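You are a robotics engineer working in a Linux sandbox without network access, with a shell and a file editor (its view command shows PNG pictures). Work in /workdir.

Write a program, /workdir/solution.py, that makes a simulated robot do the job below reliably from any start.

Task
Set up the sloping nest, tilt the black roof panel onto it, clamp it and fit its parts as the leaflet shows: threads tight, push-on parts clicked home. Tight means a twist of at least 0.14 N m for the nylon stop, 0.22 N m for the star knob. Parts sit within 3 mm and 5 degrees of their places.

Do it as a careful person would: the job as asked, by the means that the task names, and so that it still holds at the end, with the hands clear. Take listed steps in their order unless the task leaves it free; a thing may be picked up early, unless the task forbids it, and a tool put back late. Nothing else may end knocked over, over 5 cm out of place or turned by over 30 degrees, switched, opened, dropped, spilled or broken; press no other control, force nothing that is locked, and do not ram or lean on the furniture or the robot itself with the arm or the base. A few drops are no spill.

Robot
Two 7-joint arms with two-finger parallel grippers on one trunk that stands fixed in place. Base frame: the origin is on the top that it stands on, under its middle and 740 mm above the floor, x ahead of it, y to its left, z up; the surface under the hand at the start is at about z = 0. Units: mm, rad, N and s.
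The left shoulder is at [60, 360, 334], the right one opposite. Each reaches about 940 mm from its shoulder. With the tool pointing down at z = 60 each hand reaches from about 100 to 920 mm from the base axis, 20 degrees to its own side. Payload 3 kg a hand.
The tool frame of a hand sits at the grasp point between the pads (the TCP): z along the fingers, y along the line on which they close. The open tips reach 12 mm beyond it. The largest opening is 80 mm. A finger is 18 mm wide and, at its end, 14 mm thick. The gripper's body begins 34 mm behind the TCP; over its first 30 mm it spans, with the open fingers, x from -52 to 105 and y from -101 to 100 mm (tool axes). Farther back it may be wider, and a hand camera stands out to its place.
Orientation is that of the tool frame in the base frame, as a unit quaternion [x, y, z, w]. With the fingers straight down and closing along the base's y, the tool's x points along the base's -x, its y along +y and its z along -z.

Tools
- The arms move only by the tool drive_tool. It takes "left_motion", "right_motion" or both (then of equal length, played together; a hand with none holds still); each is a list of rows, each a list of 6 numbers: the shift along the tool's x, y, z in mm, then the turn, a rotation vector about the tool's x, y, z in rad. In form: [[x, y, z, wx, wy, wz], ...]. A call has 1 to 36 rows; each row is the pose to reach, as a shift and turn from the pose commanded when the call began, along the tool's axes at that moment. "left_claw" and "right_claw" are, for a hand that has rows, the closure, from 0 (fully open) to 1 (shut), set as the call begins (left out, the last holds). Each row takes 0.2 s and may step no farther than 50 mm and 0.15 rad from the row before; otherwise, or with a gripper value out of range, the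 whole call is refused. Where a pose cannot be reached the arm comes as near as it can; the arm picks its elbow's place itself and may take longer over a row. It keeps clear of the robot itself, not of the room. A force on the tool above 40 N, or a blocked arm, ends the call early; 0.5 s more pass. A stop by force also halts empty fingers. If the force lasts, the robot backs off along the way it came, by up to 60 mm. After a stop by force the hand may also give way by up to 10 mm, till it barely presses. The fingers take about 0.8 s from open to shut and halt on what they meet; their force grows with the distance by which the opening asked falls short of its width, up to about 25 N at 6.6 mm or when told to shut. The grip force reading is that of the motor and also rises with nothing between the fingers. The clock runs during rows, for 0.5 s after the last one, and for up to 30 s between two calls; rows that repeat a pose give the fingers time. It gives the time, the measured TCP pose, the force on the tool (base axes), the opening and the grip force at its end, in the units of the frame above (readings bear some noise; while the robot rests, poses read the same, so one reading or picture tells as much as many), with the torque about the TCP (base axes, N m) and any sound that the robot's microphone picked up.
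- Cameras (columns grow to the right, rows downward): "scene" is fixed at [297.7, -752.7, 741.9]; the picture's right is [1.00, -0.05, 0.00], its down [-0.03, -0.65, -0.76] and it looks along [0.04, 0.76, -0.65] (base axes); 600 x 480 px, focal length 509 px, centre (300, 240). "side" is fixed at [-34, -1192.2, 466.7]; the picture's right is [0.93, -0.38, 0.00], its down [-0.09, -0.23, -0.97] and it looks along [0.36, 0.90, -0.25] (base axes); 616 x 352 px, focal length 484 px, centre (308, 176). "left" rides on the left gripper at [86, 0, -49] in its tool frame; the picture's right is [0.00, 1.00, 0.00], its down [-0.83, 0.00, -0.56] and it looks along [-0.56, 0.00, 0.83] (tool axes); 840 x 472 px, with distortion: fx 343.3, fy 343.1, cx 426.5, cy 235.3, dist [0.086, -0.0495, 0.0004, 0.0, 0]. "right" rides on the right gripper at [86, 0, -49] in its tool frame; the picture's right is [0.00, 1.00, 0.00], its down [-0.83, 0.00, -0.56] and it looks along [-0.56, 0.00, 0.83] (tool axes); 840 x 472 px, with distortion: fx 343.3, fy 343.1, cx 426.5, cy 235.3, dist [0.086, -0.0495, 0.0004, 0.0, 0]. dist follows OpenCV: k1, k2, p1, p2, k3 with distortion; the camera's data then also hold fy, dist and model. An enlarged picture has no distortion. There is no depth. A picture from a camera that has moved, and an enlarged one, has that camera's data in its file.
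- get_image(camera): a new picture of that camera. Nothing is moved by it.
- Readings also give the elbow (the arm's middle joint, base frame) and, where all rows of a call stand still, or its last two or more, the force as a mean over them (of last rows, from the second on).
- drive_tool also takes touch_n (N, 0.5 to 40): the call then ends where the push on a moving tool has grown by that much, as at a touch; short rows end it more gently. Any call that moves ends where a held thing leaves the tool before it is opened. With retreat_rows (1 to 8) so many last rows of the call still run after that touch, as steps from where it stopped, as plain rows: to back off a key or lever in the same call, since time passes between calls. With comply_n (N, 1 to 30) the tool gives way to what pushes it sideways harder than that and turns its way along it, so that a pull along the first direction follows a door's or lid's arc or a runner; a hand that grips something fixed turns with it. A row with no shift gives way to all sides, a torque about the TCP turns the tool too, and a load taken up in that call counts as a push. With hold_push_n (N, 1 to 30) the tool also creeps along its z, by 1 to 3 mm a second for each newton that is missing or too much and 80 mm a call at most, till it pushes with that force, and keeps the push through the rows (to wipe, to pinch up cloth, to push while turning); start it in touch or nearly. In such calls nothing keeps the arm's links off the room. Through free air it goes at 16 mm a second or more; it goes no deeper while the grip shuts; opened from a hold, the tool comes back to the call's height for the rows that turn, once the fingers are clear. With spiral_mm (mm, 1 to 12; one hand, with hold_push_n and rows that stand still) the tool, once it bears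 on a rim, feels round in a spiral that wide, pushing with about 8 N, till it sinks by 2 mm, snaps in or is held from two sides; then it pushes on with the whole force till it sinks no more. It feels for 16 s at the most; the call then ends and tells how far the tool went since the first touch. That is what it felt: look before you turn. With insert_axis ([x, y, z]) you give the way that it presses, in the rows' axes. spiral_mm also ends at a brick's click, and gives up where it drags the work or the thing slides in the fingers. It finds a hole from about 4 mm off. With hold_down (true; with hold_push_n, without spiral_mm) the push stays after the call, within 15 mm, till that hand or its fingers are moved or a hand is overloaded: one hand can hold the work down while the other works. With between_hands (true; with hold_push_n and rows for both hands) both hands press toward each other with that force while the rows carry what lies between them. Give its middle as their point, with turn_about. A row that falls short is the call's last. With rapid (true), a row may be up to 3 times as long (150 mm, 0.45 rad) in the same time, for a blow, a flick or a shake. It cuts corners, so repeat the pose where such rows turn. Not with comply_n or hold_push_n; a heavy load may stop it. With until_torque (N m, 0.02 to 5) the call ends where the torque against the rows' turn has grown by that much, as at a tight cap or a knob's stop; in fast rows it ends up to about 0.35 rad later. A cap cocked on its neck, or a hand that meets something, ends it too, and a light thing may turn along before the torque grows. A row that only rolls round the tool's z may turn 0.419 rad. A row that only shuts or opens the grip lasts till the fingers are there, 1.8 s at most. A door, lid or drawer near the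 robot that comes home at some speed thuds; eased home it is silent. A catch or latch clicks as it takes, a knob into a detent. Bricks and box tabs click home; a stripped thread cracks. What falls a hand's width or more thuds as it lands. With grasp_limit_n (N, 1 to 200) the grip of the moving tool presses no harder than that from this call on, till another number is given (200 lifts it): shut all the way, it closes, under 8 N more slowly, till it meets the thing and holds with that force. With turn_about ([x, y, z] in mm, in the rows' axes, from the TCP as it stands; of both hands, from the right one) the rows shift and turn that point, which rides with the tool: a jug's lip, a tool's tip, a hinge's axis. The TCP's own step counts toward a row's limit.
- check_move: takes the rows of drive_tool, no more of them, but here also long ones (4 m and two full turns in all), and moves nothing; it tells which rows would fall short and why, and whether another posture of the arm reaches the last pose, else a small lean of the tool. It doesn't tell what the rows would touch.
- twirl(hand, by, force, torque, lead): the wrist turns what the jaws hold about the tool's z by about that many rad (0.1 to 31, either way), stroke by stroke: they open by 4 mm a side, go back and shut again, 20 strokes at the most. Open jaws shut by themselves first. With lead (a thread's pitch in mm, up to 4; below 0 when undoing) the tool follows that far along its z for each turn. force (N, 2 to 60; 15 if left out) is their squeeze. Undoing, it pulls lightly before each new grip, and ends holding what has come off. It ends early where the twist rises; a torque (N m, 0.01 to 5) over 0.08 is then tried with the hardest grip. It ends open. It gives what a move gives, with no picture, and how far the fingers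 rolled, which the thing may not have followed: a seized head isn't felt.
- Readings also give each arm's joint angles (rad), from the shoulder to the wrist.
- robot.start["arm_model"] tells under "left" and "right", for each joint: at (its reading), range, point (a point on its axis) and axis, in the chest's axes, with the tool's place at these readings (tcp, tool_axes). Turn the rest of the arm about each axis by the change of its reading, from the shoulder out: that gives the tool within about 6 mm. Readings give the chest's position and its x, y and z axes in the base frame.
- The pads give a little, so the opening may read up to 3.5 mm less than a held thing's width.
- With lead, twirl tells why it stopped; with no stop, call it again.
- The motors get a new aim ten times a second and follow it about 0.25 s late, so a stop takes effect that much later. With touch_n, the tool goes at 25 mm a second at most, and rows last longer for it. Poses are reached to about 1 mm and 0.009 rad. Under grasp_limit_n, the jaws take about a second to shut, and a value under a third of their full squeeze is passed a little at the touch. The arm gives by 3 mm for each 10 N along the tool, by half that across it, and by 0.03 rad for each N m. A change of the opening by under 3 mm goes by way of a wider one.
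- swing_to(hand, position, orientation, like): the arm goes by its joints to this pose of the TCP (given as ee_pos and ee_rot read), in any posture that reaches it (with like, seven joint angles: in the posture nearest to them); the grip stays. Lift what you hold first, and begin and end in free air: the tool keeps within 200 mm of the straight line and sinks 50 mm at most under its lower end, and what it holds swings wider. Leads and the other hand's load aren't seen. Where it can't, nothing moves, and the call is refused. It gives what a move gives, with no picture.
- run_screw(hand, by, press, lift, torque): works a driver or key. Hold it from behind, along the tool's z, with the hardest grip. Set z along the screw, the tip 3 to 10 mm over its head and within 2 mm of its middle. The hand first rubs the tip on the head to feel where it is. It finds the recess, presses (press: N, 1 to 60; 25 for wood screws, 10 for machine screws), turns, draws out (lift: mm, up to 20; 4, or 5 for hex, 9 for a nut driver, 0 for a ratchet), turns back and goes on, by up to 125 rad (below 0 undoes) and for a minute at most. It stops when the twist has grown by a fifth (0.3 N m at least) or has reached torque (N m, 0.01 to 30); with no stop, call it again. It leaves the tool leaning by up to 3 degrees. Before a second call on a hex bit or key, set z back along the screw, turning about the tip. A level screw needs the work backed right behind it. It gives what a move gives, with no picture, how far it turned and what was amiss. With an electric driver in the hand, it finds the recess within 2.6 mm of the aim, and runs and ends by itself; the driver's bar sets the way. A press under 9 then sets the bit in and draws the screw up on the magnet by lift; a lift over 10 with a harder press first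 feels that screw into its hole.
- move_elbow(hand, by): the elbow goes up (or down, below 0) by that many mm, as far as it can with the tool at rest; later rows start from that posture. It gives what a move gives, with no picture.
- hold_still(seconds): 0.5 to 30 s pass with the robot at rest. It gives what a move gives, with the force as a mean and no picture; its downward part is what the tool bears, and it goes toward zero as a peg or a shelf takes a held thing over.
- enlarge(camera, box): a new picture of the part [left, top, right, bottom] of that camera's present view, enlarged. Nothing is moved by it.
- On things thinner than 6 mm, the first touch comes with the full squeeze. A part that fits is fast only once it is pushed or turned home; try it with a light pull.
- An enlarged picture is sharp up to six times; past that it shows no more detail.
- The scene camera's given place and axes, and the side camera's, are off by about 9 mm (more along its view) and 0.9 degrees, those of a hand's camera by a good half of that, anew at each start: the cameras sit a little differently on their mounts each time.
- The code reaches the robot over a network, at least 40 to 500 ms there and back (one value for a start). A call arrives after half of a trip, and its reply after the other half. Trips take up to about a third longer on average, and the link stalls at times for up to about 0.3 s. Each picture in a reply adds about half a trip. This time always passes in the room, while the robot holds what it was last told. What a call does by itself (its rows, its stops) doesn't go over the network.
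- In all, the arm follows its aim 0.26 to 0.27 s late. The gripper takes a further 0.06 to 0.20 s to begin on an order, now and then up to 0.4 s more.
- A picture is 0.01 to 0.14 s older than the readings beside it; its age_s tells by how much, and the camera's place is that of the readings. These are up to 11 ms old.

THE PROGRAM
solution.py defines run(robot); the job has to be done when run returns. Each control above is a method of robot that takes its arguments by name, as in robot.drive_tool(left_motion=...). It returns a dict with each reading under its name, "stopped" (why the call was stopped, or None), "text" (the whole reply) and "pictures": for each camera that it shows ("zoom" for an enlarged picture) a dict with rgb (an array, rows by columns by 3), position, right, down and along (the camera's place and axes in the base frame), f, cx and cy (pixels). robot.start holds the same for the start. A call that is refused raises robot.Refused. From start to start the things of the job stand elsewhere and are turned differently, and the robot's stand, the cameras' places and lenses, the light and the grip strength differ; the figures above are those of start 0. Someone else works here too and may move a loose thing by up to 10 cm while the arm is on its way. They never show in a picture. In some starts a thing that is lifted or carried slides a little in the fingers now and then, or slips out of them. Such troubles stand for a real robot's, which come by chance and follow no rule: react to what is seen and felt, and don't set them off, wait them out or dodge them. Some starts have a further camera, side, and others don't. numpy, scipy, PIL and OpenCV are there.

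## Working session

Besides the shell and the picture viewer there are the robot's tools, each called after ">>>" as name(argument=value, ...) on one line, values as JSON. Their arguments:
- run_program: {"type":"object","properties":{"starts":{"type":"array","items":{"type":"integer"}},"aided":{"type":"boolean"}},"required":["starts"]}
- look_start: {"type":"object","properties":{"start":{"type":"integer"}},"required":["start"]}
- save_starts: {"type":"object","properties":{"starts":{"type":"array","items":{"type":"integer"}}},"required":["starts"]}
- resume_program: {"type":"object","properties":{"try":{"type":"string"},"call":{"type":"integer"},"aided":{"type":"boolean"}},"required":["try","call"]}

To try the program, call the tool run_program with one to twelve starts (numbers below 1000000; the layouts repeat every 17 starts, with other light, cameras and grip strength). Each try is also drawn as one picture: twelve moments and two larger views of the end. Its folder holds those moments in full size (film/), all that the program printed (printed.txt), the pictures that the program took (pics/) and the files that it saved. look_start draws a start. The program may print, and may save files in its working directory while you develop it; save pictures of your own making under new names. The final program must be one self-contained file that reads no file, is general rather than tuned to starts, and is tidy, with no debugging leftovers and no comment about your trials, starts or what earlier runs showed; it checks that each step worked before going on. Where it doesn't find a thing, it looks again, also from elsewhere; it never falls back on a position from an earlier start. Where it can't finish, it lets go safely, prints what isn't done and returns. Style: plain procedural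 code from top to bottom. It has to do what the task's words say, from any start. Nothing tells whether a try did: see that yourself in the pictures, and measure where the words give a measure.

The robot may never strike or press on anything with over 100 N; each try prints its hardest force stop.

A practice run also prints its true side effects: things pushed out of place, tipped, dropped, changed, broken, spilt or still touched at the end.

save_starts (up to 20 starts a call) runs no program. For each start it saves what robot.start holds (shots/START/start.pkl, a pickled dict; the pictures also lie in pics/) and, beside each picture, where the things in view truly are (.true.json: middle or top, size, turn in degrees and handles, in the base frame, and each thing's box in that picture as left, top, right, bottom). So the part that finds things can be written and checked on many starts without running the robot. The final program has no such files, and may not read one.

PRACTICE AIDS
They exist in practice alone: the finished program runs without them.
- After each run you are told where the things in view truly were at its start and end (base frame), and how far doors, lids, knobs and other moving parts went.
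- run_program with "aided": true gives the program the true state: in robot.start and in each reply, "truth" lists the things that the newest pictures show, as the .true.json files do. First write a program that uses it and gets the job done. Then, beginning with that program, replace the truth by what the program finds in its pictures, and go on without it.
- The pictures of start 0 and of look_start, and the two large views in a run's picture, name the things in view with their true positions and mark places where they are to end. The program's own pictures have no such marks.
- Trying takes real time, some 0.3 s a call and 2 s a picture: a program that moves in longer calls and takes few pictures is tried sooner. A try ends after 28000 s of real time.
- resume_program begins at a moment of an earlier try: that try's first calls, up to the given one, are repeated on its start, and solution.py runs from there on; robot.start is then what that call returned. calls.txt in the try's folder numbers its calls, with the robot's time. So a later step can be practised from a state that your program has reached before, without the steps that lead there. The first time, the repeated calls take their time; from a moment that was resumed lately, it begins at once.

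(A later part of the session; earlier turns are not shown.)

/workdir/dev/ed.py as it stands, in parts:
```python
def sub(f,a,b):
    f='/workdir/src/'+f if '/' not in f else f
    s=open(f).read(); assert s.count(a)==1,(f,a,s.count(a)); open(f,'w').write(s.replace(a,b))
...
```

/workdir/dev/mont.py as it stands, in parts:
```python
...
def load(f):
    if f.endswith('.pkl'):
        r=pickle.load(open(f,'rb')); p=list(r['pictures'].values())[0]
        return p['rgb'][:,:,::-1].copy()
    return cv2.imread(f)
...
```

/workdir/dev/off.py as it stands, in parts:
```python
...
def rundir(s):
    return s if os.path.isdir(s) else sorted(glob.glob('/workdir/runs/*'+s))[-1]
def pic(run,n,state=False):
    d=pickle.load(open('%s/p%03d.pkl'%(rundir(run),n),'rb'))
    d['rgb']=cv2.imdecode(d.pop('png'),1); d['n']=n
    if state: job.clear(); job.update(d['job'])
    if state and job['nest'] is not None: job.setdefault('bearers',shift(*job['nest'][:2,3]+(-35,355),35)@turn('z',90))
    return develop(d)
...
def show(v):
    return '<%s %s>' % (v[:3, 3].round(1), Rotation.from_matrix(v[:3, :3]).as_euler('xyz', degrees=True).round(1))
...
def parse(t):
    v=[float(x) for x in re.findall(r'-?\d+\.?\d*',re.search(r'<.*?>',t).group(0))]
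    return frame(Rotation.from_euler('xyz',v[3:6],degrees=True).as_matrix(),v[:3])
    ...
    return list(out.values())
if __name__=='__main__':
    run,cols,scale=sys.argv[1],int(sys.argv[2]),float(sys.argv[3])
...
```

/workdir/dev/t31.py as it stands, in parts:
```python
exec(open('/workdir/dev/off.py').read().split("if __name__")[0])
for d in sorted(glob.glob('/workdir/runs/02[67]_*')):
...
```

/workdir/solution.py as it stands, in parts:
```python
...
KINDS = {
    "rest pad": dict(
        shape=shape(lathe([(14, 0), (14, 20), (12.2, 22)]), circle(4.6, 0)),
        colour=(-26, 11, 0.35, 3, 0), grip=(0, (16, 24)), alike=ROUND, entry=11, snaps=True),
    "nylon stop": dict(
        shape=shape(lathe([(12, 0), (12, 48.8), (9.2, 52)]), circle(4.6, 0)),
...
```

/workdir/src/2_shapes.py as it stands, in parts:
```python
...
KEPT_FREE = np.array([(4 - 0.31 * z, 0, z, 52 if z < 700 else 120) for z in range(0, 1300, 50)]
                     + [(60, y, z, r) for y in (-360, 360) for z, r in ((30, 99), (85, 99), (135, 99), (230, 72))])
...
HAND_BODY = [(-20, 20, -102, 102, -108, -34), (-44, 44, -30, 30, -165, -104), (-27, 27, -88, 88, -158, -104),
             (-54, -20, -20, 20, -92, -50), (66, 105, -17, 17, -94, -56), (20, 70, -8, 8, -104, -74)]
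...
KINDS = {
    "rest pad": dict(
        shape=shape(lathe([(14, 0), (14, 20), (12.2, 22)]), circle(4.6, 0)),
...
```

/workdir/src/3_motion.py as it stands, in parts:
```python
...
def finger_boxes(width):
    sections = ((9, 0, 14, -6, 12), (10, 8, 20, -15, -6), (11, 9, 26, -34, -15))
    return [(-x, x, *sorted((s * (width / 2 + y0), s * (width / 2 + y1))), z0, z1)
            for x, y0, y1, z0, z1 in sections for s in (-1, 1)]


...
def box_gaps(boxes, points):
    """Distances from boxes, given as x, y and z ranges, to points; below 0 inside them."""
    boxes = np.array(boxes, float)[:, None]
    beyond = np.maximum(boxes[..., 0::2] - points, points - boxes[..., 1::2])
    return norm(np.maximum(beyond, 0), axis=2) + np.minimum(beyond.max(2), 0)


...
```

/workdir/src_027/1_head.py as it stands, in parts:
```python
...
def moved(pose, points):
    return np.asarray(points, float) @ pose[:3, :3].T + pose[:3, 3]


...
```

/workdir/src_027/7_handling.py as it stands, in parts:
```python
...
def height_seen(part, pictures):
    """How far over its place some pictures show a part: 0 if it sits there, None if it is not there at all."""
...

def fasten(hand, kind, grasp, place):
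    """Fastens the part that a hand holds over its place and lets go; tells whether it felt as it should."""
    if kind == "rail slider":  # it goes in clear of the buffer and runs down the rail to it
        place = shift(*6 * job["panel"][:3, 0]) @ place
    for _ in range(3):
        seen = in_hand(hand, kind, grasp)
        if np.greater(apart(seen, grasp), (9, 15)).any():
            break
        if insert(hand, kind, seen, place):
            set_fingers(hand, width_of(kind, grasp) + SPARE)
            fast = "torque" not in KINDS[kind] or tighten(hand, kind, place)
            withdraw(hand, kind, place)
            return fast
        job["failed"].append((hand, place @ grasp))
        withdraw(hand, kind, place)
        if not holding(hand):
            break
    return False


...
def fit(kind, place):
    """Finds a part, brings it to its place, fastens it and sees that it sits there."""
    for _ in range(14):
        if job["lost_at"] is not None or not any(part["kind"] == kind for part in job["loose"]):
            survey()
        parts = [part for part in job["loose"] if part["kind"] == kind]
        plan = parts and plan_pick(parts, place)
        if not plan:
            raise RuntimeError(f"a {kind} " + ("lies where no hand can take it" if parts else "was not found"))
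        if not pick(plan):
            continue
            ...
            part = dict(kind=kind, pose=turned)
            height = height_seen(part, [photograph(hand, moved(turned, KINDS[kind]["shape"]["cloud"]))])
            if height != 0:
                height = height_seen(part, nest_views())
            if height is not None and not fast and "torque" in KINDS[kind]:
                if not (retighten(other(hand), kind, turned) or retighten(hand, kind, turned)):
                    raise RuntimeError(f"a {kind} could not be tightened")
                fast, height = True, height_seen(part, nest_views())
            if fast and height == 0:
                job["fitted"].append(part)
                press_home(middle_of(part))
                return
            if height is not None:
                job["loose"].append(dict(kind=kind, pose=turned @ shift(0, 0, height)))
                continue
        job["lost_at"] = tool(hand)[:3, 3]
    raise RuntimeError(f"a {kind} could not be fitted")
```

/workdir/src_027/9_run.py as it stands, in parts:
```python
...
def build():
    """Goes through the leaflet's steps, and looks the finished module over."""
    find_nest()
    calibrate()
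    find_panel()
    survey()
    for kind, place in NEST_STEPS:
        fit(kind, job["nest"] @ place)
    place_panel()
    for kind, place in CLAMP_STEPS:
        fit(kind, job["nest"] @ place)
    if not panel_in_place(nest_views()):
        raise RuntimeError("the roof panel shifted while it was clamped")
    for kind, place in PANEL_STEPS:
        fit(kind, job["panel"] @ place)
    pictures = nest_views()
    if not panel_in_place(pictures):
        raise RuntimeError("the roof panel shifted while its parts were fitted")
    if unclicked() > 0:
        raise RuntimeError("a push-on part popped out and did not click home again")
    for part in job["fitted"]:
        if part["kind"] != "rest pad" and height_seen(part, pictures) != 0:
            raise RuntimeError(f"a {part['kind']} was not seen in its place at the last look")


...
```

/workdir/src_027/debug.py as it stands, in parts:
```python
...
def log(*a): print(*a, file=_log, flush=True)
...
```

```bash
cd /workdir && cut -c1-230 runs/028_start308/log.txt
```

```text
241 583.4 restore r {'seconds': 0.5} [ 237.3 -948.   319.3] F [ 0.   0.6 -0.3] M [-0.02  0.05  0.01] w 37.4 0.1 
242 584.3 look/travel/swing/swing_once l  [438.7 405.2 345.9] F [-0.6 -0.4  0.5] M [0.01 0.   0.03] w 79.3 0.3 
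243 585.1 look_down/look/set_fingers/stay l {'left_claw': 0.0} [438.7 405.2 345.9] F [-0.3 -0.1  0.3] M [-0.01  0.01 -0.01] w 79.3 0.0 
244 PIC 1 find_panel/look_down/look
  = fit_panel (<[395.  356.4  28.6] [-0.7 -0.3  0.2]>, 0.21) 0.3s
  = fit_panel (<[385.7 278.4 -25.1] [ -2.6 -40.3  -1.6]>, 0.12) 0.3s
  = fit_panel (<[383.7 277.6 -29.6] [   6.4   41.4 -178.4]>, 0.16) 1.3s
  = fit_panel (<[386.9 277.5 -23.8] [   6.7   40.1 -177.2]>, 0.17) 1.3s
  = fit_panel (<[387.2 277.6 -23.8] [   6.5   40.1 -177.2]>, 0.16) 1.2s
245 600.4 look/travel/swing/swing_once l  [459.1  49.9 446.3] F [ 0.1 -0.5  1.1] M [0.01 0.02 0.03] w 79.3 0.1 
246 601.2 look_down/look/set_fingers/stay l {'left_claw': 0.0} [459.3  50.1 446.6] F [ 0.3 -0.5 -0.6] M [0.02 0.03 0.01] w 79.3 0.0 
247 PIC 2 find_panel/look_down/look
  = fit_panel (<[355.2 129.8  94.1] [  13.4   23.8 -146.2]>, 0.29) 0.3s
  = fit_panel (<[347.4 130.4 125.9] [  1.5 -21.8  31.3]>, 0.88) 0.3s
  = fit_panel (<[347.4 130.5 125.9] [  1.4 -21.8  31.3]>, 0.89) 1.5s
  = fit_panel (<[347.4 130.4 126. ] [  1.5 -21.8  31.3]>, 0.88) 1.5s
  = fit_panel (<[347.4 130.4 125.9] [  1.5 -21.8  31.3]>, 0.88) 1.5s
  = plan_panel (left, <[75.6 19.  15. ] [-174.    0.   90.]>, [ 0.65 -0.47 -0.    2.8  -0.39  0.77 -0.1 ]) 0.0s
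248 616.8 place_panel/lift_panel/set_fingers/stay l {'left_claw': 0.11} [459.3  50.  446.5] F [-0.   0.4 -0.9] M [ 0.   -0.   -0.02] w 70.4 0.0 
249 619.6 lift_panel/travel/swing/swing_once l  [370.4 163.6 249.4] F [0.4 0.2 0.5] M [ 0.02 -0.01 -0.  ] w 70.4 0.1 
250 PIC 3 place_panel/lift_panel
  = fit_panel (<[347.8 130.1 125.7] [  1.4 -21.8  31.3]>, 0.87) 0.1s
251 623.5 place_panel/lift_panel/reach/drive l {'touch_n': 6} [390.1 176.9 181.9] F [0.4 0.  0.1] M [-0.01  0.02 -0.02] w 70.4 0.0 
252 626.4 place_panel/lift_panel/drive l {'touch_n': 2.5} [393.8 180.5 168.1] F [ 1.1 -0.6 -0.3] M [0.01 0.   0.01] w 70.4 0.0 ['stopped in row 11 (left hand): the force on the tool changed by as much as was asked; the commanded p
253 628.2 place_panel/lift_panel/set_fingers/stay l {'left_claw': 1.0} [393.3 180.2 168.2] F [-2.1 -2.8 -0.9] M [ 0.03  0.03 -0.03] w 61.2 24.8 
254 629.8 place_panel/lift_panel/drive l  [387.9 177.5 179.4] F [0.3 1.8 5.4] M [-0.6   0.22 -0.23] w 61.2 25.2 
255 633.6 place_panel/carry_panel/drive l  [389.7 176.8 258.4] F [-0.4 -0.4  5.5] M [-0.36  0.1   0.03] w 61.2 24.8 
256 638.0 place_panel/carry_panel/drive l  [472.6  69.7 246.3] F [ 0.1 -2.9  6.2] M [-0.31  0.06  0.06] w 61.2 24.7 
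257 639.3 place_panel/carry_panel/drive l  [458.3  68.  229. ] F [-0.4 -1.8  4.1] M [-0.35  0.08 -0.02] w 61.2 25.0 
258 PIC 4 place_panel/lay_panel
  = fit_panel (<[401.1  49.8 177.3] [  1.1 -30.1   0.2]>, 0.44) 0.0s
259 640.5 place_panel/lay_panel/reach/drive l  [458.   70.1 220.5] F [-0.9 -2.   5.1] M [-0.31  0.09  0.06] w 61.2 25.1 
260 641.3 place_panel/lay_panel/reach/drive l  [458.6  68.7 220.2] F [-0.5 -2.5  4.2] M [-0.3   0.06  0.01] w 61.2 24.2 
261 644.1 place_panel/lay_panel/drive l {'touch_n': 4} [474.   68.8 191. ] F [-0.2 -3.   3.8] M [-0.14 -0.11  0.05] w 61.2 24.9 
262 645.3 place_panel/lay_panel/drive l {'touch_n': 4} [472.4  68.4 189.7] F [ 1.  -0.9  2.6] M [-0.14 -0.06  0.03] w 61.2 25.1 
263 646.9 place_panel/lay_panel/drive l {'touch_n': 6} [473.9  68.7 187.2] F [-0.9 -2.   3.1] M [-0.05 -0.01 -0.01] w 61.2 24.9 ['stopped in row 5 (left hand): the force on the tool changed by as much as was asked; the commanded p
264 648.1 place_panel/set_fingers/stay l {'left_claw': 0.11} [473.8  68.7 187.2] F [-0.1 -0.5 -0.2] M [-0.02  0.   -0.  ] w 71.3 0.0 
265 650.1 place_panel/drive l  [449.5  60.7 250.4] F [-0.5  0.3  0.7] M [-0.01 -0.    0.01] w 71.3 0.1 
266 652.2 look/travel/swing/swing_once l  [381.3 101.8 357.1] F [ 0.  -0.2 -0.7] M [-0.01  0.    0.01] w 71.3 0.0 
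267 653.2 look_down/look/set_fingers/stay l {'left_claw': 0.0} [381.4 101.7 357. ] F [ 0.4  0.2 -0.6] M [ 0.03  0.02 -0.03] w 80.2 0.1 
268 PIC 5 place_panel/nest_views/look_down/look
269 655.0 look/travel/swing/swing_once l  [381.7  -0.9 356. ] F [-0.6 -0.7 -0.4] M [ 0.03 -0.01 -0.02] w 80.2 0.1 
270 655.8 look_down/look/set_fingers/stay l {'left_claw': 0.0} [381.7  -0.9 356.5] F [0.8 0.2 0.8] M [ 0.04 -0.01  0.02] w 80.2 0.0 
271 PIC 6 place_panel/nest_views/look_down/look
  = fit_panel (<[415.9  49.6 136.2] [ -0.2 -29.8   0.4]>, 0.93) 0.2s
  = panel_in_place True 0.2s
```

View /workdir/runs/028_start308/film.png

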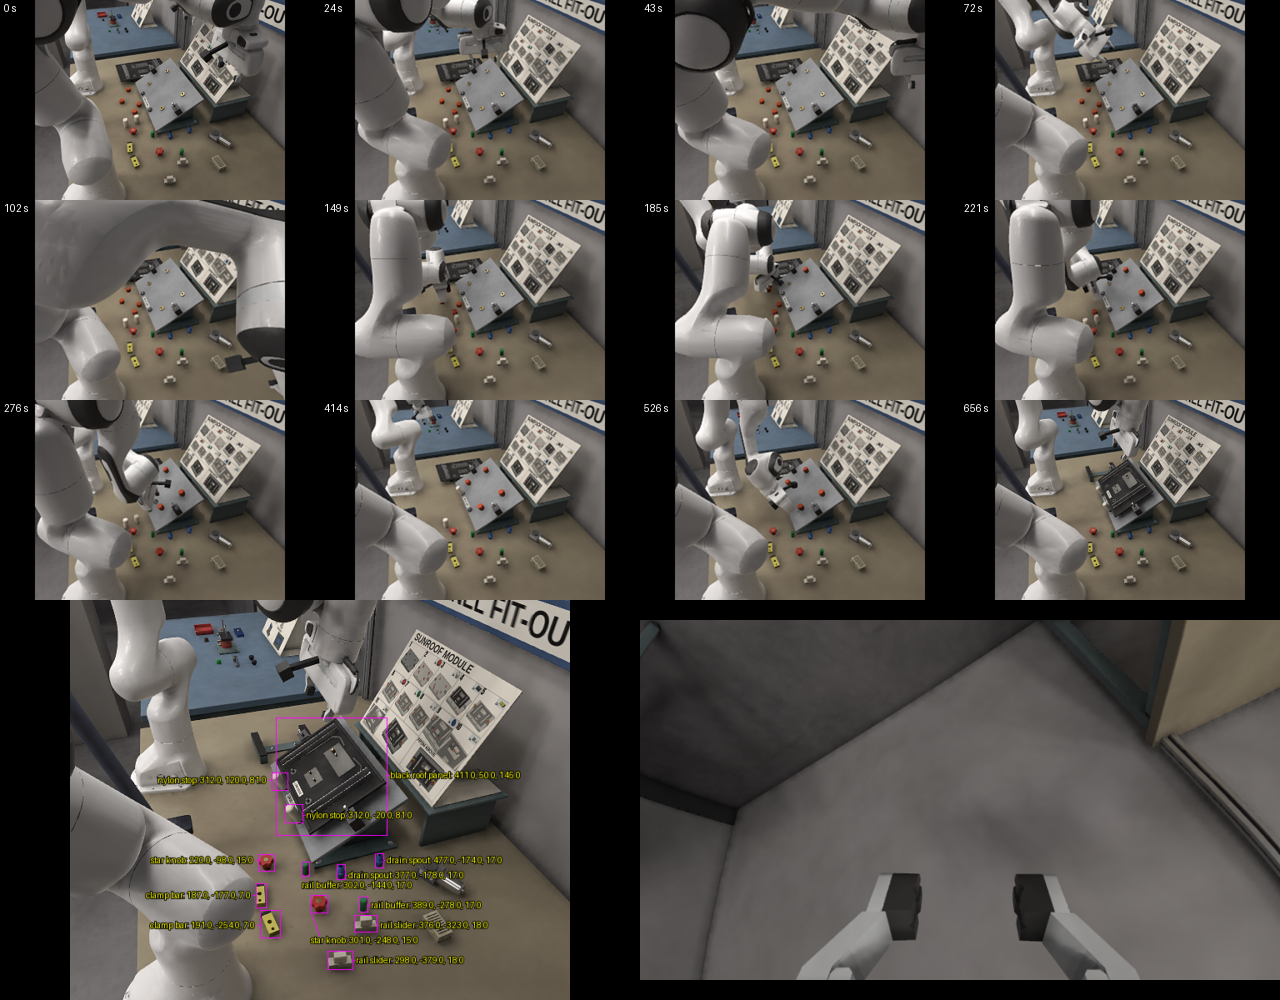

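```bash
cd /workdir && grep -n "CANNOT\|plan_pick" runs/027_start330/log.txt | head -30 | cut -c1-330; echo; grep -n "CANNOT\|plan_pick" runs/026_start313/log.txt | head -8 | cut -c1-330; echo; grep -c CANNOT runs/02[67]*/log.txt | grep -v ":0"; tail -32 runs/027_start314/log.txt | cut -c1-160
```

```text
159:142 build/fit/pick CANNOT ["right hand would fall short: row 5 (row 5: the arm would meet the robot's body; short by 5.0 mm and 0.0 rad; no clear posture reaches the last pose from here; it does with the tool turned by [-0.14, 0.175, 0.14] rad about the base axes)"] <[176.6 294.1  25.1] [-169.2   31.4  -52.7]> [ 0.84  0.68  
165:146 build/fit/pick CANNOT ["right hand would fall short: row 5 (row 5: the arm would meet the robot's body; short by 9.0 mm and 0.0 rad; no clear posture reaches the last pose from here; it does with the tool turned by [-0.14, 0.175, 0.122] rad about the base axes)"] <[177.1 295.4  27.9] [-172.    30.   -53.9]> [ 1.08  0.61 
175:150 build/fit/pick CANNOT ["right hand would fall short: row 5 (row 5: the arm would meet the robot's body; short by 4.0 mm and 0.0 rad; another posture of the arm reaches the last pose)"] <[176.4 294.4  27.1] [-169.5   32.3  -53.6]> [ 0.81  0.69  0.61  2.11  0.47 -0.07 -1.41]
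185:154 build/fit/pick CANNOT ["right hand would fall short: row 5 (row 5: the arm would meet the robot's body; short by 9.0 mm and 0.0 rad; no clear posture reaches the last pose from here; it does with the tool turned by [0.0, 0.192, 0.175] rad about the base axes)"] <[170.2 301.1  23.6] [163.2 -50.3 154.2]> [1.2  0.65 0.07 1.
195:162 build/fit/pick CANNOT ["left hand would fall short: row 5 (row 5: the arm would meet the robot's body; short by 8.0 mm and 0.0 rad; no clear posture reaches the last pose from here; it does with the tool turned by [-0.14, 0.087, 0.192] rad about the base axes)"] <[176.  296.6  26.6] [161.8 -48.5 147.8]> [ 0.86  0.05 -0.1
209:170 build/fit/pick CANNOT ["right hand would fall short: row 5 (row 5: the arm would meet the robot's body; short by 8.0 mm and 0.0 rad; no clear posture reaches the last pose from here; it does with the tool turned by [0.017, 0.192, 0.175] rad about the base axes)"] <[170.2 301.1  25.4] [163.3 -51.  153.6]> [1.2  0.65 0.06 
223:178 build/fit/pick CANNOT ["left hand would fall short: row 5 (row 5: the arm would meet the robot's body; short by 7.0 mm and 0.0 rad; no clear posture reaches the last pose from here; it does with the tool turned by [-0.14, 0.087, 0.209] rad about the base axes)"] <[172.4 300.5  26.6] [157.5 -51.9 148.5]> [ 0.78  0.1   0.0
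234:187 build/fit/pick CANNOT ["right hand would fall short: row 5 (row 5: the arm would meet the robot's body; short by 7.0 mm and 0.0 rad; no clear posture reaches the last pose from here; it does with the tool turned by [-0.14, 0.175, 0.14] rad about the base axes)"] <[176.4 294.4  23.5] [-168.9   31.2  -51.2]> [ 0.87  0.68  
275:218 build/fit/pick CANNOT ["right hand would fall short: row 5 (row 5: the arm would meet the robot's body; short by 8.0 mm and 0.0 rad; no clear posture reaches the last pose from here; it does with the tool turned by [-0.14, 0.087, 0.209] rad about the base axes)"] <[174.2 298.5  25.9] [156.4 -50.9 148.6]> [1.21 0.62 0.09 


runs/027_start330/log.txt:9
579 1594.0 fit/fasten/set_fingers/stay r {'right_claw': 0.45} [375.9 150.8 139. ] F [0.1 0.7 0.4] M [0. 0. 0.] w 43.6 0.0 
580 1596.2 fit/fasten/withdraw/drive r  [364.1 150.5 161.9] F [-1.  -0.5  0.4] M [-0.02  0.   -0.02] w 43.6 0.0 
581 1597.6 fit/fasten/withdraw/drive r  [360.5 150.7 190.4] F [0.3 0.  0.4] M [-0.    0.02  0.01] w 43.6 0.0 
582 PIC 82 build/fit
   seen control box 0 > {'snap': 10, 'pop': 0}
583 1604.7 look/travel/swing/swing_once r  [382.2 201.3 356.7] F [-0.1 -0.  -0.9] M [-0.02  0.02 -0.02] w 43.6 0.1 
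584 1606.1 look_down/look/set_fingers/stay r {'right_claw': 0.0} [382.3 201.3 356.6] F [-0.1  0.6 -0.1] M [-0.02  0.02  0.02] w 79.9 0.0 
585 PIC 83 build/nest_views/look_down/look
586 1609.9 make_room/travel/swing/swing_once r  [ 658.6 -420.8  547.8] F [0.5 0.3 0.3] M [ 0.03 -0.02 -0.01] w 79.9 0.1 
587 1612.5 make_room/travel/swing/swing_once r  [ 236.  -947.7  318.6] F [ 0.4  0.1 -0. ] M [-0.    0.03 -0.05] w 79.9 0.1 
588 1615.2 look/travel/swing/swing_once l  [544.  516.2 424.6] F [0.1 0.3 0. ] M [ 0.01 -0.01 -0.02] w 26.2 0.0 
589 1617.8 look/travel/swing/swing_once l  [381.8  98.3 356.3] F [ 0.3  0.4 -0.2] M [-0.01  0.03 -0.02] w 26.2 0.1 
590 1619.6 look_down/look/set_fingers/stay l {'left_claw': 0.0} [381.9  98.2 356.3] F [-0.5 -0.3 -0.1] M [ 0.02 -0.02 -0.02] w 80.0 0.0 
591 PIC 84 build/nest_views/look_down/look
  = fit_panel (<[416.1 151.9 136.4] [  0.1 -30.    0.1]>, 0.94) 0.3s
   seen nylon stop 0 > {'snap': 10, 'pop': 0}
   seen nylon stop 0 > {'snap': 10, 'pop': 0}
   seen clamp bar 0 > {'snap': 10, 'pop': 0}
   seen clamp bar 0 > {'snap': 10, 'pop': 0}
   seen star knob 0 > {'snap': 10, 'pop': 0}
   seen star knob 0 > {'snap': 10, 'pop': 0}
   seen rail buffer 0 > {'snap': 10, 'pop': 0}
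   seen rail buffer 0 > {'snap': 10, 'pop': 0}
   seen rail slider 0 > {'snap': 10, 'pop': 0}
   seen rail slider 0 > {'snap': 10, 'pop': 0}
   seen drain spout 0 > {'snap': 10, 'pop': 0}
   seen drain spout 0 > {'snap': 10, 'pop': 0}
   seen motor 0 > {'snap': 10, 'pop': 0}
   seen control box 4 > {'snap': 10, 'pop': 0}
592 1625.6 stand_clear/travel/swing/swing_once l  [542.9 516.2 433.3] F [ 0.6 -0.8 -0.3] M [ 0.01 -0.    0.01] w 80.0 0.2 
593 1628.1 stand_clear/travel/swing/swing_once l  [236.  948.4 318.4] F [ 0.8  0.5 -0.1] M [-0.    0.04  0.05] w 80.0 0.0 
594 1629.1 stand_clear/travel/swing/swing_once r  [ 236.2 -947.5  319. ] F [ 0.3 -0.1  0.7] M [ 0.02 -0.01  0.02] w 79.9 0.1 
```

```bash
cd /workdir && cat > dev/t32.py <<'E'
exec(open('/workdir/dev/off.py').read().split("if __name")[0])
p=pic('027_start330',20,True)
def rep(T,w=34):
    boxes=finger_boxes(w)+HAND_BODY
    g=box_gaps(boxes, moved(inv(T), KEPT_FREE[:, :3])) - KEPT_FREE[:, 3]
    return g.min(1).round(0), KEPT_FREE[g.min(0).argmin()], moved(inv(T),KEPT_FREE[g.min(0).argmin(),:3]).round(0)
for d in sorted(glob.glob('/workdir/runs/02*/log.txt')):
  for l in open(d):
    if 'CANNOT' in l and "robot's body" in l:
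        T=parse(l); print(d[14:26],l.split()[0],re.search(r'short by (\S+)',l).group(1),*rep(T))
print()
for run in ('027_start330','026_start313'):
    L=open(rundir(run)+'/log.txt').read().split('\n')
    for l in L:
        if '= plan_' in l and 'rest pad' in l and re.search(r'\[ ?17\d\.\d? +(29|30)\d',l):
            a=re.findall(r'<.*?>',l); T=parse(a[0])@parse(a[1]); print(run,l[:20],show(T),*rep(T))
E
python dev/t32.py; sed -n 276,300p runs/027_start330/log.txt | cut -c1-200
```

```text
023_start211 149 11.0 [ 33.  11.  43.  16.  47.  19.  21.  33.  47.   3. 109.  80.] [ 60. 360.  85.  99.] [-135.   56.    0.]
023_start211 180 8.0 [12. 27. 24. 42. 30. 48. 41. 80. 90. 78.  3. 41.] [ 60. 360. 135.  99.] [170. -18.  23.]
023_start211 230 7.0 [ 33.  10.  43.  15.  47.  18.  21.  37.  51.   5. 108.  81.] [ 60. 360.  85.  99.] [-135.   55.    5.]
027_start330 142 5.0 [ 33.  11.  44.  16.  47.  19.  22.  37.  51.   5. 109.  81.] [ 60. 360.  85.  99.] [-136.   54.    3.]
027_start330 146 9.0 [ 33.  10.  44.  16.  47.  18.  20.  34.  47.   4. 109.  80.] [ 60. 360.  85.  99.] [-134.   58.    3.]
027_start330 150 4.0 [ 33.  10.  44.  15.  48.  18.  21.  38.  51.   5. 108.  81.] [ 60. 360.  85.  99.] [-134.   57.    6.]
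027_start330 154 9.0 [ 9. 16. 22. 31. 29. 37. 40. 78. 90. 75.  2. 39.] [ 60. 360. 135.  99.] [165.  -2.  25.]
027_start330 162 8.0 [13. 26. 25. 40. 32. 47. 43. 79. 91. 79.  2. 40.] [ 60. 360. 135.  99.] [169. -16.  23.]
027_start330 170 8.0 [ 9. 16. 22. 31. 29. 38. 41. 79. 90. 75.  4. 40.] [ 60. 360. 135.  99.] [164.  -4.  28.]
027_start330 178 7.0 [ 6. 22. 18. 37. 25. 44. 37. 79. 88. 73.  3. 40.] [ 60. 360. 135.  99.] [164. -20.  27.]
027_start330 187 7.0 [ 33.  12.  43.  17.  46.  19.  22.  37.  52.   4. 109.  81.] [ 60. 360.  85.  99.] [-138.   51.    2.]
027_start330 218 8.0 [ 9. 25. 21. 40. 27. 46. 38. 80. 89. 75.  4. 40.] [ 60. 360. 135.  99.] [166. -19.  26.]

027_start330   = plan_any {{rest  <[176.6 294.1  25.1] [180.   31.7 -62.4]> [ 35.   8.  46.  14.  50.  17.  16.  38.  45.   8. 107.  82.] [ 60. 360.  85.  99.] [-127.   73.    8.]
027_start330   = plan_any {{rest  <[177.  295.4  27.9] [180.   30.2 -47.4]> [ 29.  15.  40.  23.  44.  27.  29.  43.  57.   9. 115.  86.] [ 60. 360.  85.  99.] [-138.   42.   14.]
027_start330   = plan_any {{rest  <[176.4 294.4  27.1] [180.   32.6 -62.4]> [ 34.   8.  46.  14.  50.  17.  16.  39.  47.   9. 107.  82.] [ 60. 360.  30.  99.] [-96.  73.  58.]
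027_start330   = plan_any {{rest  <[170.1 301.1  23.6] [180.  -50.5 147.6]> [11. 14. 25. 29. 32. 35. 41. 78. 90. 77.  2. 39.] [ 60. 360. 135.  99.] [165.  -9.  25.]
027_start330   = plan_any {{rest  <[175.9 296.6  26.6] [180.  -49.5 132.6]> [12. 26. 25. 42. 31. 48. 41. 77. 89. 79.  4. 41.] [ 60. 360. 135.  99.] [164. -42.  25.]
027_start330   = plan_any {{rest  <[170.1 301.1  25.4] [180.  -51.2 147.6]> [11. 14. 25. 29. 32. 36. 41. 79. 91. 77.  4. 40.] [ 60. 360. 135.  99.] [163.  -9.  28.]
027_start330   = plan_any {{rest  <[172.4 300.4  26.6] [180.  -53.  132.6]> [ 7. 22. 20. 38. 27. 44. 38. 78. 89. 75.  6. 42.] [ 60. 360. 135.  99.] [159. -42.  31.]
027_start330   = plan_any {{rest  <[176.4 294.4  23.5] [180.   31.7 -62.4]> [ 35.   8.  46.  14.  50.  16.  16.  37.  45.   8. 107.  81.] [ 60. 360.  85.  99.] [-128.   73.    7.]
027_start330   = plan_any {{rest  <[174.2 298.5  25.9] [180.  -52.  132.6]> [ 9. 24. 22. 40. 29. 46. 40. 79. 90. 77.  6. 43.] [ 60. 360. 135.  99.] [161. -42.  29.]
027_start330   = plan_any {{rest  <[179.1 299.5  24.9] [-180.   -30.  -167.4]> [ 37.   6.  48.  10.  52.  11.   6.  30.  33.  62. -20.  12.] [ 60. 360. 135.  99.] [144.  85. -44.]
026_start313   = plan_any {{rest  <[175.8 294.5  27.2] [180.   34.4 -66.2]> [ 35.   6.  47.  12.  51.  14.  12.  39.  44.  10. 104.  81.] [ 60. 360.  30.  99.] [-90.  80.  58.]
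  = plan_direct None 5.0s
  = plan_any None 6.2s
  = plan_any None 6.6s
  = plan_any None 4.5s
  = plan_any None 5.2s
  = plan_any {{rest pad <[174.3 298.4   0.1] [ 0.  -0.  12.6]>} right cost 0.0 grasp <[ 4.9  0.  24.8] [180. -30. 180.]> q[1.23 0.76 0.01 1.6  0.69 1.01 0.5 ]} 30.6s
219 637.2 make_room/travel/swing/swing_once l  [223.3 951.  368.2] F [ 0.9 -0.6  0.1] M [0.02 0.   0.01] w 79.4 0.1 
220 638.1 fit/pick/set_fingers/stay r {'right_claw': 0.57} [185.7 277.4  82.8] F [ 0.1 -0.3 -0.4] M [ 0.   -0.01 -0.04] w 34.1 0.2 
221 640.1 pick/travel/swing/swing_once r  [218.8 331.  176.1] F [ 0.1  0.2 -0.3] M [ 0.02 -0.02  0.  ] w 34.1 0.0 
222 641.4 pick/travel/swing/swing_once r  [194.8 296.8  89.4] F [-0.6 -0.1  0.3] M [ 0.02 -0.01  0.01] w 34.1 0.1 
224 PIC 31 build/fit/pick
  = confirm <[174.2 298.    0.1] [ 0.  -0.  12.6]> 0.1s
225 644.8 build/fit/pick/drive r {'touch_n': 6} [187.4 297.6  54.2] F [-0.1  0.  -0.4] M [0.02 0.   0.02] w 34.1 0.0 
226 646.8 build/fit/pick/drive r {'touch_n': 6} [178.2 299.1  26.8] F [0.6 0.5 0.4] M [-0.   -0.02 -0.01] w 34.1 0.1 
227 647.6 fit/pick/reach/drive r {'touch_n': 6} [180.  299.8  25. ] F [-0.1 -0.1  0. ] M [-0.03  0.   -0.02] w 34.1 0.1 
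228 648.4 fit/pick/reach/drive r {'touch_n': 6} [178.7 298.   23.5] F [ 0.1  0.2 -1.1] M [ 0.01 -0.02  0.03] w 34.1 0.1 
229 649.2 fit/pick/reach/drive r {'touch_n': 6} [179.5 299.3  24.8] F [ 0.1 -0.2  0.1] M [-0.01 -0.01  0.  ] w 34.1 0.1 
230 650.4 fit/pick/set_fingers/stay r {'right_claw': 1.0} [179.5 299.4  24.9] F [ 0.4  0.8 -0.1] M [-0.01 -0.   -0.02] w 28.1 31.0 
231 652.6 build/fit/pick/drive r  [194.8 297.3  91. ] F [ 0.4 -0.3  0.5] M [-0.   -0.01 -0.01] w 28.0 31.2 
232 PIC 32 fit/set_down/in_hand/in_hand
   in hand <[-0. -0. -0.] [-0.  0.  0.]>
  = plan_direct {{rest pad <[ 500.  -220.     0.1] [  0.   0. -30.]>} right cost 0.0 grasp <[ 0.  0. 16.] [-180.    0. -150.]> q[ 0.31  0.25 -0.    2.52  0.    0.37  0.31]} 0.8s
233 656.3 set_down/travel/swing/swing_once r  [417.2 141.7 298.3] F [-0.7  0.4  0.6] M [0.   0.01 0.02] w 28.0 31.4 
234 659.0 set_down/travel/swing/swing_once r  [ 518.1 -229.2  249.5] F [-1.4  0.6  0.6] M [0.   0.01 0.  ] w 28.0 30.8 
235 661.0 set_down/travel/swing/swing_once r  [ 517.4 -230.2   90.9] F [ 1.2 -0.2  0.7] M [-0.01  0.03  0.03] w 28.0 31.0 
```

```bash
cd /workdir && cat > dev/t33.py <<'E'
exec(open('/workdir/dev/off.py').read().split("if __name")[0])
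def rep(T,w=34):
    boxes=finger_boxes(w)+HAND_BODY
    g=box_gaps(boxes, moved(inv(T), KEPT_FREE[:, :3])) - KEPT_FREE[:, 3]
    return g.min(1).round(1), KEPT_FREE[g.min(0).argmin()]
for d in sorted(glob.glob('/workdir/runs/02*/log.txt')):
  n=None
  for l in open(d):
    m=re.search(r'PIC (\d+) .*fit/pick$',l)
    if m: n=int(m.group(1))
    if n and 'fit/pick/set_fingers/stay' in l and "claw': 1.0" in l:
        pos=[float(x) for x in re.search(r'\} \[(.*?)\]',l).group(1).split()]
        if pos[0]<260 and os.path.exists(d[:-7]+'p%03d.pkl'%n):
            T=pickle.load(open(d[:-7]+'p%03d.pkl'%n,'rb'))['tool'].copy(); T[:3,3]=pos
            g,k=rep(T)
            if g.min()<12: print(d[14:26],show(T),g,k)
        n=None
E
python dev/t33.py
```

```text
021_start120 <[211.3 398.2  25.1] [-179.5  -19.2  147.2]> [27.1 62.8 26.6 71.8 25.4 74.2  2.8 31.6 19.5 72.5  3.7 27. ] [ 60. 360.  85.  99.]
021_start120 <[138.8 -40.2  18.5] [179.9 -30.   80.7]> [ 57.3 105.1  55.1 115.4  52.4 118.3   3.4  93.7  42.4  91.4  95.1 104.4] [-11.5   0.   50.   52. ]
021_start121 <[ 191.  -253.6   17.5] [179.9  29.8  97.6]> [ 37.5  79.3  36.   89.   33.7  91.6   1.7  53.7  30.8  41.5 115.7  98.1] [  60. -360.   30.   99.]
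021_start127 <[155.8 245.4  17.9] [179.9  15.2 -48.6]> [ 40.7  41.7  43.9  45.2  45.4  46.8  42.4  35.3  51.9  11.5 130.   89.1] [ 60. 360.  85.  99.]
021_start130 <[ 251.5 -326.4   19.4] [-179.9    0.1   68.1]> [ 64.7 105.8  59.1 112.5  53.8 113.    5.1  48.5   9.3  54.2 125.6 100.6] [  60. -360.   85.   99.]
021_start132 <[ 148.6 -200.7   18.2] [178.4  21.4 119.9]> [ 51.7  93.6  48.2 101.9  44.6 103.7   5.7  54.1  26.   49.2  72.5 103.1] [  60. -360.   30.   99.]
021_start134 <[116.6 204.1  16.1] [179.9  -0.  -46. ]> [ 48.3  66.9  45.7  70.   43.6  69.8  32.4  14.7  25.4   9.4 124.2  82.5] [ 60. 360.  85.  99.]
021_start134 <[ 201.1 -259.8   18.9] [179.6 -30.1 -87.2]> [82.8 41.6 93.  40.8 95.7 38.9  7.5 59.6 37.2 87.6 34.6 56.9] [  60. -360.   85.   99.]
021_start135 <[ 241.2 -282.8   18.3] [179.9  30.1  99.9]> [ 65.7 112.8  60.7 121.3  55.9 123.    4.8  73.   28.7  74.3 118.8 110.1] [  60. -360.   85.   99.]
023_start201 <[222.1 237.4  24.1] [-179.8   -0.1  173.1]> [105.9  82.2 109.9  79.  109.9  76.2  56.7  51.1  50.5 113.2  11.6  42.6] [ 60. 360.  85.  99.]
023_start201 <[139.4 254.1  19.2] [-179.9   30.1  -55.1]> [ 22.6  21.3  31.1  29.3  35.1  33.2  35.6  47.5  62.6  11.8 118.5  88.1] [ 60. 360.  85.  99.]
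023_start201 <[210.7 306.2  23.7] [179.8  -0.1 -17.8]> [ 52.4  53.5  52.2  53.9  51.6  53.3  40.7  16.6  33.6   6.8 126.8  80.8] [ 60. 360.  85.  99.]
023_start201 <[215.2 410.4  26.2] [-167.8   -0.2   14.5]> [ 57.   55.1  57.5  54.7  56.6  54.1  43.6  19.6  36.6   9.7 129.7  83.7] [ 60. 360.  85.  99.]
023_start201 <[ 75.6 -54.   17.4] [-180.    30.   -82.8]> [43.5  8.1 57.4 16.9 62.4 21.5 12.5 55.4 45.5 30.5 69.6 88.4] [ 4.  0.  0. 52.]
023_start201 <[ 81.6 -58.2  19.3] [179.8 -30.2  92.7]> [14.3 52.5 21.7 66.3 25.4 71.1 10.7 60.4 44.2 74.1 38.4 54.9] [-11.5   0.   50.   52. ]
023_start205 <[ 99.3 200.3  16.8] [179.9  -0.1 -75. ]> [ 57.2  57.9  56.9  58.   56.1  57.2  45.3  21.3  38.3  11.3 103.7  85.4] [ 60. 360.  85.  99.]
023_start205 <[210.5 397.7  20.9] [-174.     0.2   17.6]> [ 47.   49.5  46.6  50.2  45.9  49.6  36.1  12.3  29.3   2.1 122.1  76.7] [ 60. 360.  85.  99.]
023_start205 <[218.2 304.8  18.9] [-178.2   -5.   -24. ]> [ 61.5  58.7  61.4  57.2  60.2  55.9  39.   13.2  30.2   7.6 126.2  79.2] [ 60. 360.  85.  99.]
023_start205 <[137.4 -40.1  17.9] [-179.8  -30.2   80.4]> [ 55.9 103.7  53.7 114.   51.  116.8   2.2  92.7  41.4  90.1  94.1 103.3] [-11.5   0.   50.   52. ]
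023_start206 <[ 192.1 -254.1   18.1] [-180.    29.8   97.3]> [ 37.9  79.7  36.5  89.5  34.3  92.1   2.3  54.3  31.2  42.1 116.2  98.7] [  60. -360.   85.   99.]
023_start207 <[174.2 296.1  19.4] [179.8  30.2 -36.6]> [ 22.9  18.1  32.   25.5  36.   29.4  33.2  45.1  60.2   9.4 116.1  85.9] [ 60. 360.  85.  99.]
023_start211 <[195.7 411.4  26.3] [-169.1   13.9   19.9]> [ 37.3  35.3  41.6  38.7  43.5  40.5  36.5  28.7  45.1   5.7 124.5  83.5] [ 60. 360.  85.  99.]
023_start211 <[178.  299.   26.1] [ 163.6  -30.3 -158.9]> [35.1  4.1 48.8 11.5 53.8 14.8  3.4 45.9 36.7 65.2  3.6 31.2] [ 60. 360.  85.  99.]
023_start211 <[109.6 -98.4  18. ] [180.   15.1  86.2]> [ 64.4 101.7  59.6 108.   55.2 108.5   8.4  62.6  14.5  93.8  55.1  69.3] [-27.   0. 100.  52.]
026_start303 <[211.2 305.2  24.4] [-180.    -0.1  -28.7]> [ 56.6  50.9  58.   49.9  57.6  49.2  39.8  15.7  32.7   5.9 125.9  80.6] [ 60. 360.  85.  99.]
026_start303 <[219.  410.7  28.7] [174.6 -17.8 150.7]> [38.2 74.6 36.  82.5 33.6 84.4  8.1 32.8 21.  78.6  5.7 29.6] [ 60. 360. 135.  99.]
026_start303 <[ 76.  -54.8  18.1] [179.9  29.7 -82.9]> [44.2  9.1 58.2 17.9 63.3 22.4 13.2 56.2 46.1 31.4 69.1 89.2] [ 4.  0.  0. 52.]
026_start304 <[ 200.7 -258.2   18.2] [-180.   -29.7  -87.2]> [83.4 42.4 93.4 41.4 96.1 39.4  8.5 59.3 37.4 88.1 34.2 56.6] [  60. -360.   85.   99.]
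026_start305 <[ 241.3 -282.    18.9] [-180.    30.   100.4]> [ 66.1 113.2  61.1 121.8  56.4 123.5   4.9  73.5  28.8  74.9 118.9 110.3] [  60. -360.   85.   99.]
026_start307 <[208.8 396.8  24.6] [176.8  13.6  23.9]> [ 41.   48.1  43.3  53.   44.8  54.7  42.2  33.3  49.9  11.  130.2  89.3] [ 60. 360.  85.  99.]
026_start307 <[137.6 -40.1  18.1] [-180.   -30.1   80.5]> [ 56.1 103.9  53.9 114.2  51.2 117.1   2.3  92.7  41.4  90.3  94.1 103.4] [-11.5   0.   50.   52. ]
026_start309 <[173.5 294.8  19.3] [-179.7   29.8  -34.1]> [ 22.   19.1  30.6  26.7  34.6  30.7  33.7  45.   60.2   9.6 116.7  86. ] [ 60. 360.  85.  99.]
026_start313 <[195.9 410.6  25.2] [-169.7   15.1   17.5]> [ 37.8  34.5  42.5  37.8  44.5  39.7  37.   30.4  46.8   6.5 125.2  84.3] [ 60. 360.  85.  99.]
026_start313 <[175.4 294.   28.3] [-168.5   33.6  -54.5]> [ 32.9   8.6  43.9  14.1  47.9  16.8  20.2  38.4  51.6   5.6 107.1  80.9] [ 60. 360.  85.  99.]
026_start313 <[110.  -98.   20.2] [-180.    15.1   86.4]> [ 64.8 102.   60.  108.3  55.9 109.    9.   63.   15.1  94.3  56.1  69.7] [-27.   0. 100.  52.]
026_start316 <[ 198.9 -279.    18.3] [-179.8   30.1   84.2]> [ 30.   69.6  29.8  79.7  28.4  82.6   3.3  49.1  32.4  33.2 113.6  94.2] [  60. -360.   85.   99.]
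027_start300 <[ 250.3 -325.    19.4] [-180.    -0.2   68.2]> [ 63.8 104.8  58.2 111.4  52.9 111.9   4.4  47.1   8.2  52.9 124.8  99.6] [  60. -360.   85.   99.]
027_start320 <[222.3 236.7  24.1] [-179.9   -0.1  170.9]> [105.8  83.7 109.5  80.7 109.5  78.1  60.8  52.1  54.1 114.8   9.8  41.9] [ 60. 360.  85.  99.]
027_start320 <[210.9 305.2  23.3] [179.9  -0.2 -19.2]> [ 53.2  53.7  53.2  53.9  52.6  53.3  41.1  17.   34.    7.3 127.3  81.2] [ 60. 360.  85.  99.]
027_start320 <[221.1 409.9  26.5] [174.6 -13.7 150.1]> [40.9 76.8 37.4 83.7 34.3 85.   6.8 28.4 15.6 77.8  4.7 27.9] [ 60. 360. 135.  99.]
027_start322 <[ 241.2 -282.8   18. ] [179.7  29.8  99.7]> [ 65.8 112.8  60.6 121.2  55.9 122.9   4.7  72.6  28.5  74.  118.9 110. ] [  60. -360.   30.   99.]
027_start324 <[217.5 305.3  25.6] [-171.    -0.8  -36.2]> [ 64.7  52.4  66.9  50.7  65.7  49.4  39.2  14.9  31.8   7.2 126.5  80.8] [ 60. 360.  85.  99.]
027_start324 <[136.8 -40.6  18.4] [-179.9  -29.9   80.1]> [ 55.5 103.3  53.4 113.6  50.8 116.5   1.7  92.2  40.9  89.9  93.8 102.9] [-11.5   0.   50.   52. ]
027_start330 <[235.2 340.2  25.2] [-174.4   -9.9    1.9]> [ 65.1  71.4  62.9  71.7  60.3  70.2  36.7  10.4  27.1   9.6 124.9  79.5] [ 60. 360.  85.  99.]
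027_start330 <[179.5 299.4  24.9] [ 163.9  -29.9 -158.7]> [36.4  5.3 49.9 12.4 54.7 15.5  4.  46.1 36.8 66.2  4.  31.7] [ 60. 360.  85.  99.]
027_start330 <[199.7 413.3  27.5] [174.2  15.1  45.8]> [ 29.3  49.7  30.1  56.3  30.5  58.2  27.1  22.4  36.1   4.2 119.3  81.4] [ 60. 360.  85.  99.]
027_start330 <[109.3 -98.9  19.1] [-179.8   15.    86.1]> [ 64.8 102.   60.  108.2  55.8 108.8   9.2  63.1  15.2  94.3  55.7  69.7] [-27.   0. 100.  52.]
027_start333 <[ 190.7 -280.8   19.5] [-178.5  -38.6  178.7]> [27.4 52.6 34.4 65.3 37.5 69.9 39.1 70.2 75.8 88.9  6.9 44.2] [  60. -360.  135.   99.]
```

```bash
cd /workdir && python - <<'E'
exec(open('dev/ed.py').read())
sub('7_handling.py','''def fasten(hand, kind, grasp, place):''','''def seated(kind, height):
    """Whether a part seen at some height is home; of a push-on part's last millimetres, its click tells more."""
    return height in ((0, 4) if "snaps" in KINDS[kind] else (0,))


def fasten(hand, kind, grasp, place):''')
sub('7_handling.py','if fast and height == 0:','if fast and seated(kind, height):')
sub('7_handling.py','for _ in range(14):','for _ in range(30):')
sub('9_run.py','and height_seen(part, pictures) != 0:','and not seated(part["kind"], height_seen(part, pictures)):')
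E
./mk.sh final; awk 'length>120{print FILENAME": "FNR}' src/[0-9]_*.py; wc solution.py; sed -n 1,150p src/4_vision.py
```

```text
 1884 12417 97009 solution.py
# ---------------------------------------------------------------- fitting shapes to pictures

def camera_pose(picture):
    axes = np.c_[picture["right"], picture["down"], picture["along"]]
    return frame(Rotation.from_matrix(axes).as_matrix(), picture["position"])


def photograph(hand, around=None):
    """An undistorted picture from a hand, wide or around some points, with the camera's corrected pose as "eye"."""
    lens = job["lens"][hand]
    full = np.array(lens["size"])
    size, centre = 0.86 * full, (full[0] / 2, 0)
    if around is not None:
        pixels = project(dict(lens, eye=tool(hand) @ job["mount"][hand] @ job["mount_error"][hand]), around)
        size = full * np.clip(((np.ptp(pixels, axis=0) + 90) / full).max(), 0.5, 1)
        centre = (pixels.min(0) + pixels.max(0)) / 2
    corner = np.clip(centre - size / 2, 0, full - size)
    box = [int(value) for value in (*corner, *(corner + size))]
    picture = dict(ask("enlarge", camera=hand, box=box)["pictures"]["zoom"])
    picture.update(hand=hand, tool=tool(hand), width=opening(hand), given=camera_pose(picture),
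                   eye=camera_pose(picture) @ job["mount_error"][hand])
    return develop(picture)


def develop(picture):
    picture["tone"] = 100 * np.log(cv2.GaussianBlur(picture["rgb"].astype(np.float32), (0, 0), 0.8) + 60)
    picture["fingers"] = [block(*box, spacing=50) for box in finger_boxes(picture["width"])]
    picture["floor"] = max(1.2, 4 * np.median(norm(picture["tone"][:, 2:] - picture["tone"][:, :-2], axis=2) / 2))
    return picture


def project(picture, points):
    seen = moved(inv(picture["eye"]), points)
    return picture["f"] * seen[..., :2] / np.maximum(seen[..., 2:], 1) + (picture["cx"] - 0.5, picture["cy"] - 0.5)


def in_frame(picture, pixels, margin=3):
    height, width = picture["rgb"].shape[:2]
    return ((pixels > margin) & (pixels < (width - 1 - margin, height - 1 - margin))).all(-1)


def sample(picture, layer, points):
    """What a layer of a picture holds where points appear in it."""
    u, v = np.clip(np.round(project(picture, points)), 0, np.subtract(layer.shape[1::-1], 1)).astype(int).T
    return layer[v, u]


def behind(points, eye, solids, pose, grow):
    """Which points the solids at a pose, grown by some mm, hide from an eye."""
    points, eye = moved(inv(pose), points), moved(inv(pose), eye)
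    hidden = np.zeros(len(points), bool)
    for body in solids:
        here = points @ body["normals"].T - body["offsets"] - grow
        there = body["normals"] @ eye - body["offsets"] - grow
        crossing = here / np.where(here == there, 1e-9, here - there)
        enters = np.where(here >= there, crossing, 0).max(1, initial=0)
        hidden |= enters < np.where(here < there, crossing, 1).min(1, initial=1)
    return hidden


def visible_edges(picture, form, pose, screens=()):
    """Edge samples of a shape that a picture should show: indices, pixels and normals in the picture."""
    eye = picture["eye"][:3, 3]
    sight = moved(inv(pose), eye) - form["point"]
    front_a, front_b = (sight * form["face_a"]).sum(1) > 0, (sight * form["face_b"]).sum(1) > 0
    points = moved(pose, form["point"])
    i = np.flatnonzero(((front_a != front_b) | (form["sharp"] & front_a)) & (form["weight"] > 0)
                       & in_frame(picture, project(picture, points)))
    for screen in [(form["solids"], pose, -0.05), (picture["fingers"], picture["tool"], 1.0), *screens]:
        i = i[~behind(points[i], eye, *screen)]
    pixels = project(picture, points[i])
    along = unit(project(picture, moved(pose, form["point"][i] + 0.1 * form["way"][i])) - pixels)
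    return i, pixels, along[:, ::-1] * (1, -1)


def edge_offsets(picture, pixels, normals, span):
    """Where the picture has sharp edges across each sample, in pixels along its normal; 1000 fills the gaps."""
    steps = np.arange(-span - 5, span + 6)
    spots, along = pixels[:, None] + steps[:, None] * normals[:, None], normals[:, None, ::-1] * (1, -1)
    left, centre, right = (cv2.remap(picture["tone"], np.float32(spots + aside * along), None, cv2.INTER_CUBIC,
                                     borderMode=cv2.BORDER_REPLICATE) for aside in (-1.5, 0, 1.5))
    profile = (left + centre + right) / 3
    slope = norm(profile[:, 2:] - profile[:, :-2], axis=2) / 2
    before, at, after = slope[:, 3:-5], slope[:, 4:-4], slope[:, 5:-3]
    peak = ((at >= before) & (at > after) & (at > picture["floor"]) & (at > 0.2 * at.max(1, keepdims=True))
            & (cv2.morphologyEx(slope, cv2.MORPH_TOPHAT, np.ones((1, 7)))[:, 4:-4] > 0.4 * picture["floor"])
            & (norm(right - left, axis=2)[:, 5:-5] / 3 < 0.55 * at))
    return np.where(peak, steps[5:-5] + 0.5 * (before - after) / np.minimum(before - 2 * at + after, -1e-6), 1000)


def refine(form, pose, pictures, freedom, axes=None, spans=(6, 4, 3), screens=()):
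    """Pulls a shape's edges onto those in the pictures; gives its pose and the share of edges found.

    freedom: how far it may plausibly shift (mm) and turn (degrees) along the axes of the pose "axes".
    """
    scale = np.r_[freedom[:3], np.radians(freedom[3:])]
    axes = (pose if axes is None else axes)[:3, :3]
    total, support = np.zeros(6), 0.0
    for span in spans:
        views = []
        for picture in pictures:
            i, pixels, normals = visible_edges(picture, form, pose, screens)
            if len(i) > 12:
                coarse = max(1.0, picture["f"] / norm(moved(pose, form["middle"]) - picture["eye"][:3, 3]) / 2.5)
                offsets = edge_offsets(picture, pixels, normals, int(span * coarse))
                views.append((picture, i, pixels, normals, offsets, coarse))
        if not views:
            return pose, 0.0
        for _ in range(4):
            pivot = frame(axes, moved(pose, form["middle"]))
            misses, slopes, weights = [], [], []
            for picture, i, pixels, normals, offsets, coarse in views:
                points = moved(pose, form["point"][i])
                now = project(picture, points)
                miss = ((now - pixels) * normals).sum(1)[:, None] - offsets
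                push = np.stack([((project(picture, points + 0.01 * axis) - now) * normals).sum(1) / 0.01
                                 for axis in axes.T], 1)
                misses.append(miss[np.arange(len(i)), np.abs(miss).argmin(1)] / coarse)
                slopes.append(np.c_[push, np.cross(moved(inv(pivot), points), push)] * scale / coarse)
                weights.append(form["weight"][i])
            miss, slope, weight = np.concatenate(misses), np.concatenate(slopes), np.concatenate(weights)
            support = weight[np.abs(miss) < 1].sum() / weight.sum()
            weighted = slope.T * weight / (1 + (miss / (0.28 * span)) ** 2) ** 2
            change = -np.linalg.solve(weighted @ slope + np.eye(6), weighted @ miss + total)
            total += change
            pose = pivot @ from_row(change * scale) @ inv(pivot) @ pose
    return pose, support


def edge_maps(picture):
    """For eight directions, each pixel's distance to the nearest edge that runs that way."""
    if "edge_maps" not in picture:
        tone = picture["tone"]
        gx, gy = cv2.Sobel(tone, cv2.CV_32F, 1, 0) / 8, cv2.Sobel(tone, cv2.CV_32F, 0, 1) / 8
        edges = cv2.Canny((gx * 50).astype(np.int16), (gy * 50).astype(np.int16), 35 * picture["floor"],
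                          70 * picture["floor"], L2gradient=True) > 0
        direction = np.arctan2(2 * (gx * gy).sum(2), (gx * gx - gy * gy).sum(2)) * 4 / np.pi
        picture["edge_maps"] = np.array([
            cv2.distanceTransform(np.uint8(~edges | (np.abs((direction - k + 4) % 8 - 4) > 0.9)), cv2.DIST_L2, 3)
            for k in range(8)])
    return picture["edge_maps"]


def likely_poses(form, poses, shifts, picture, blur, count, screens=(), least=0.0):
    """Tries poses under all shifts and gives the best few, with edges matched to within about blur mm."""
    maps, ranked = edge_maps(picture), []
    for pose in poses:
        i, _, normals = visible_edges(picture, form, pose, screens)
        if len(i) < 12:
            continue
```

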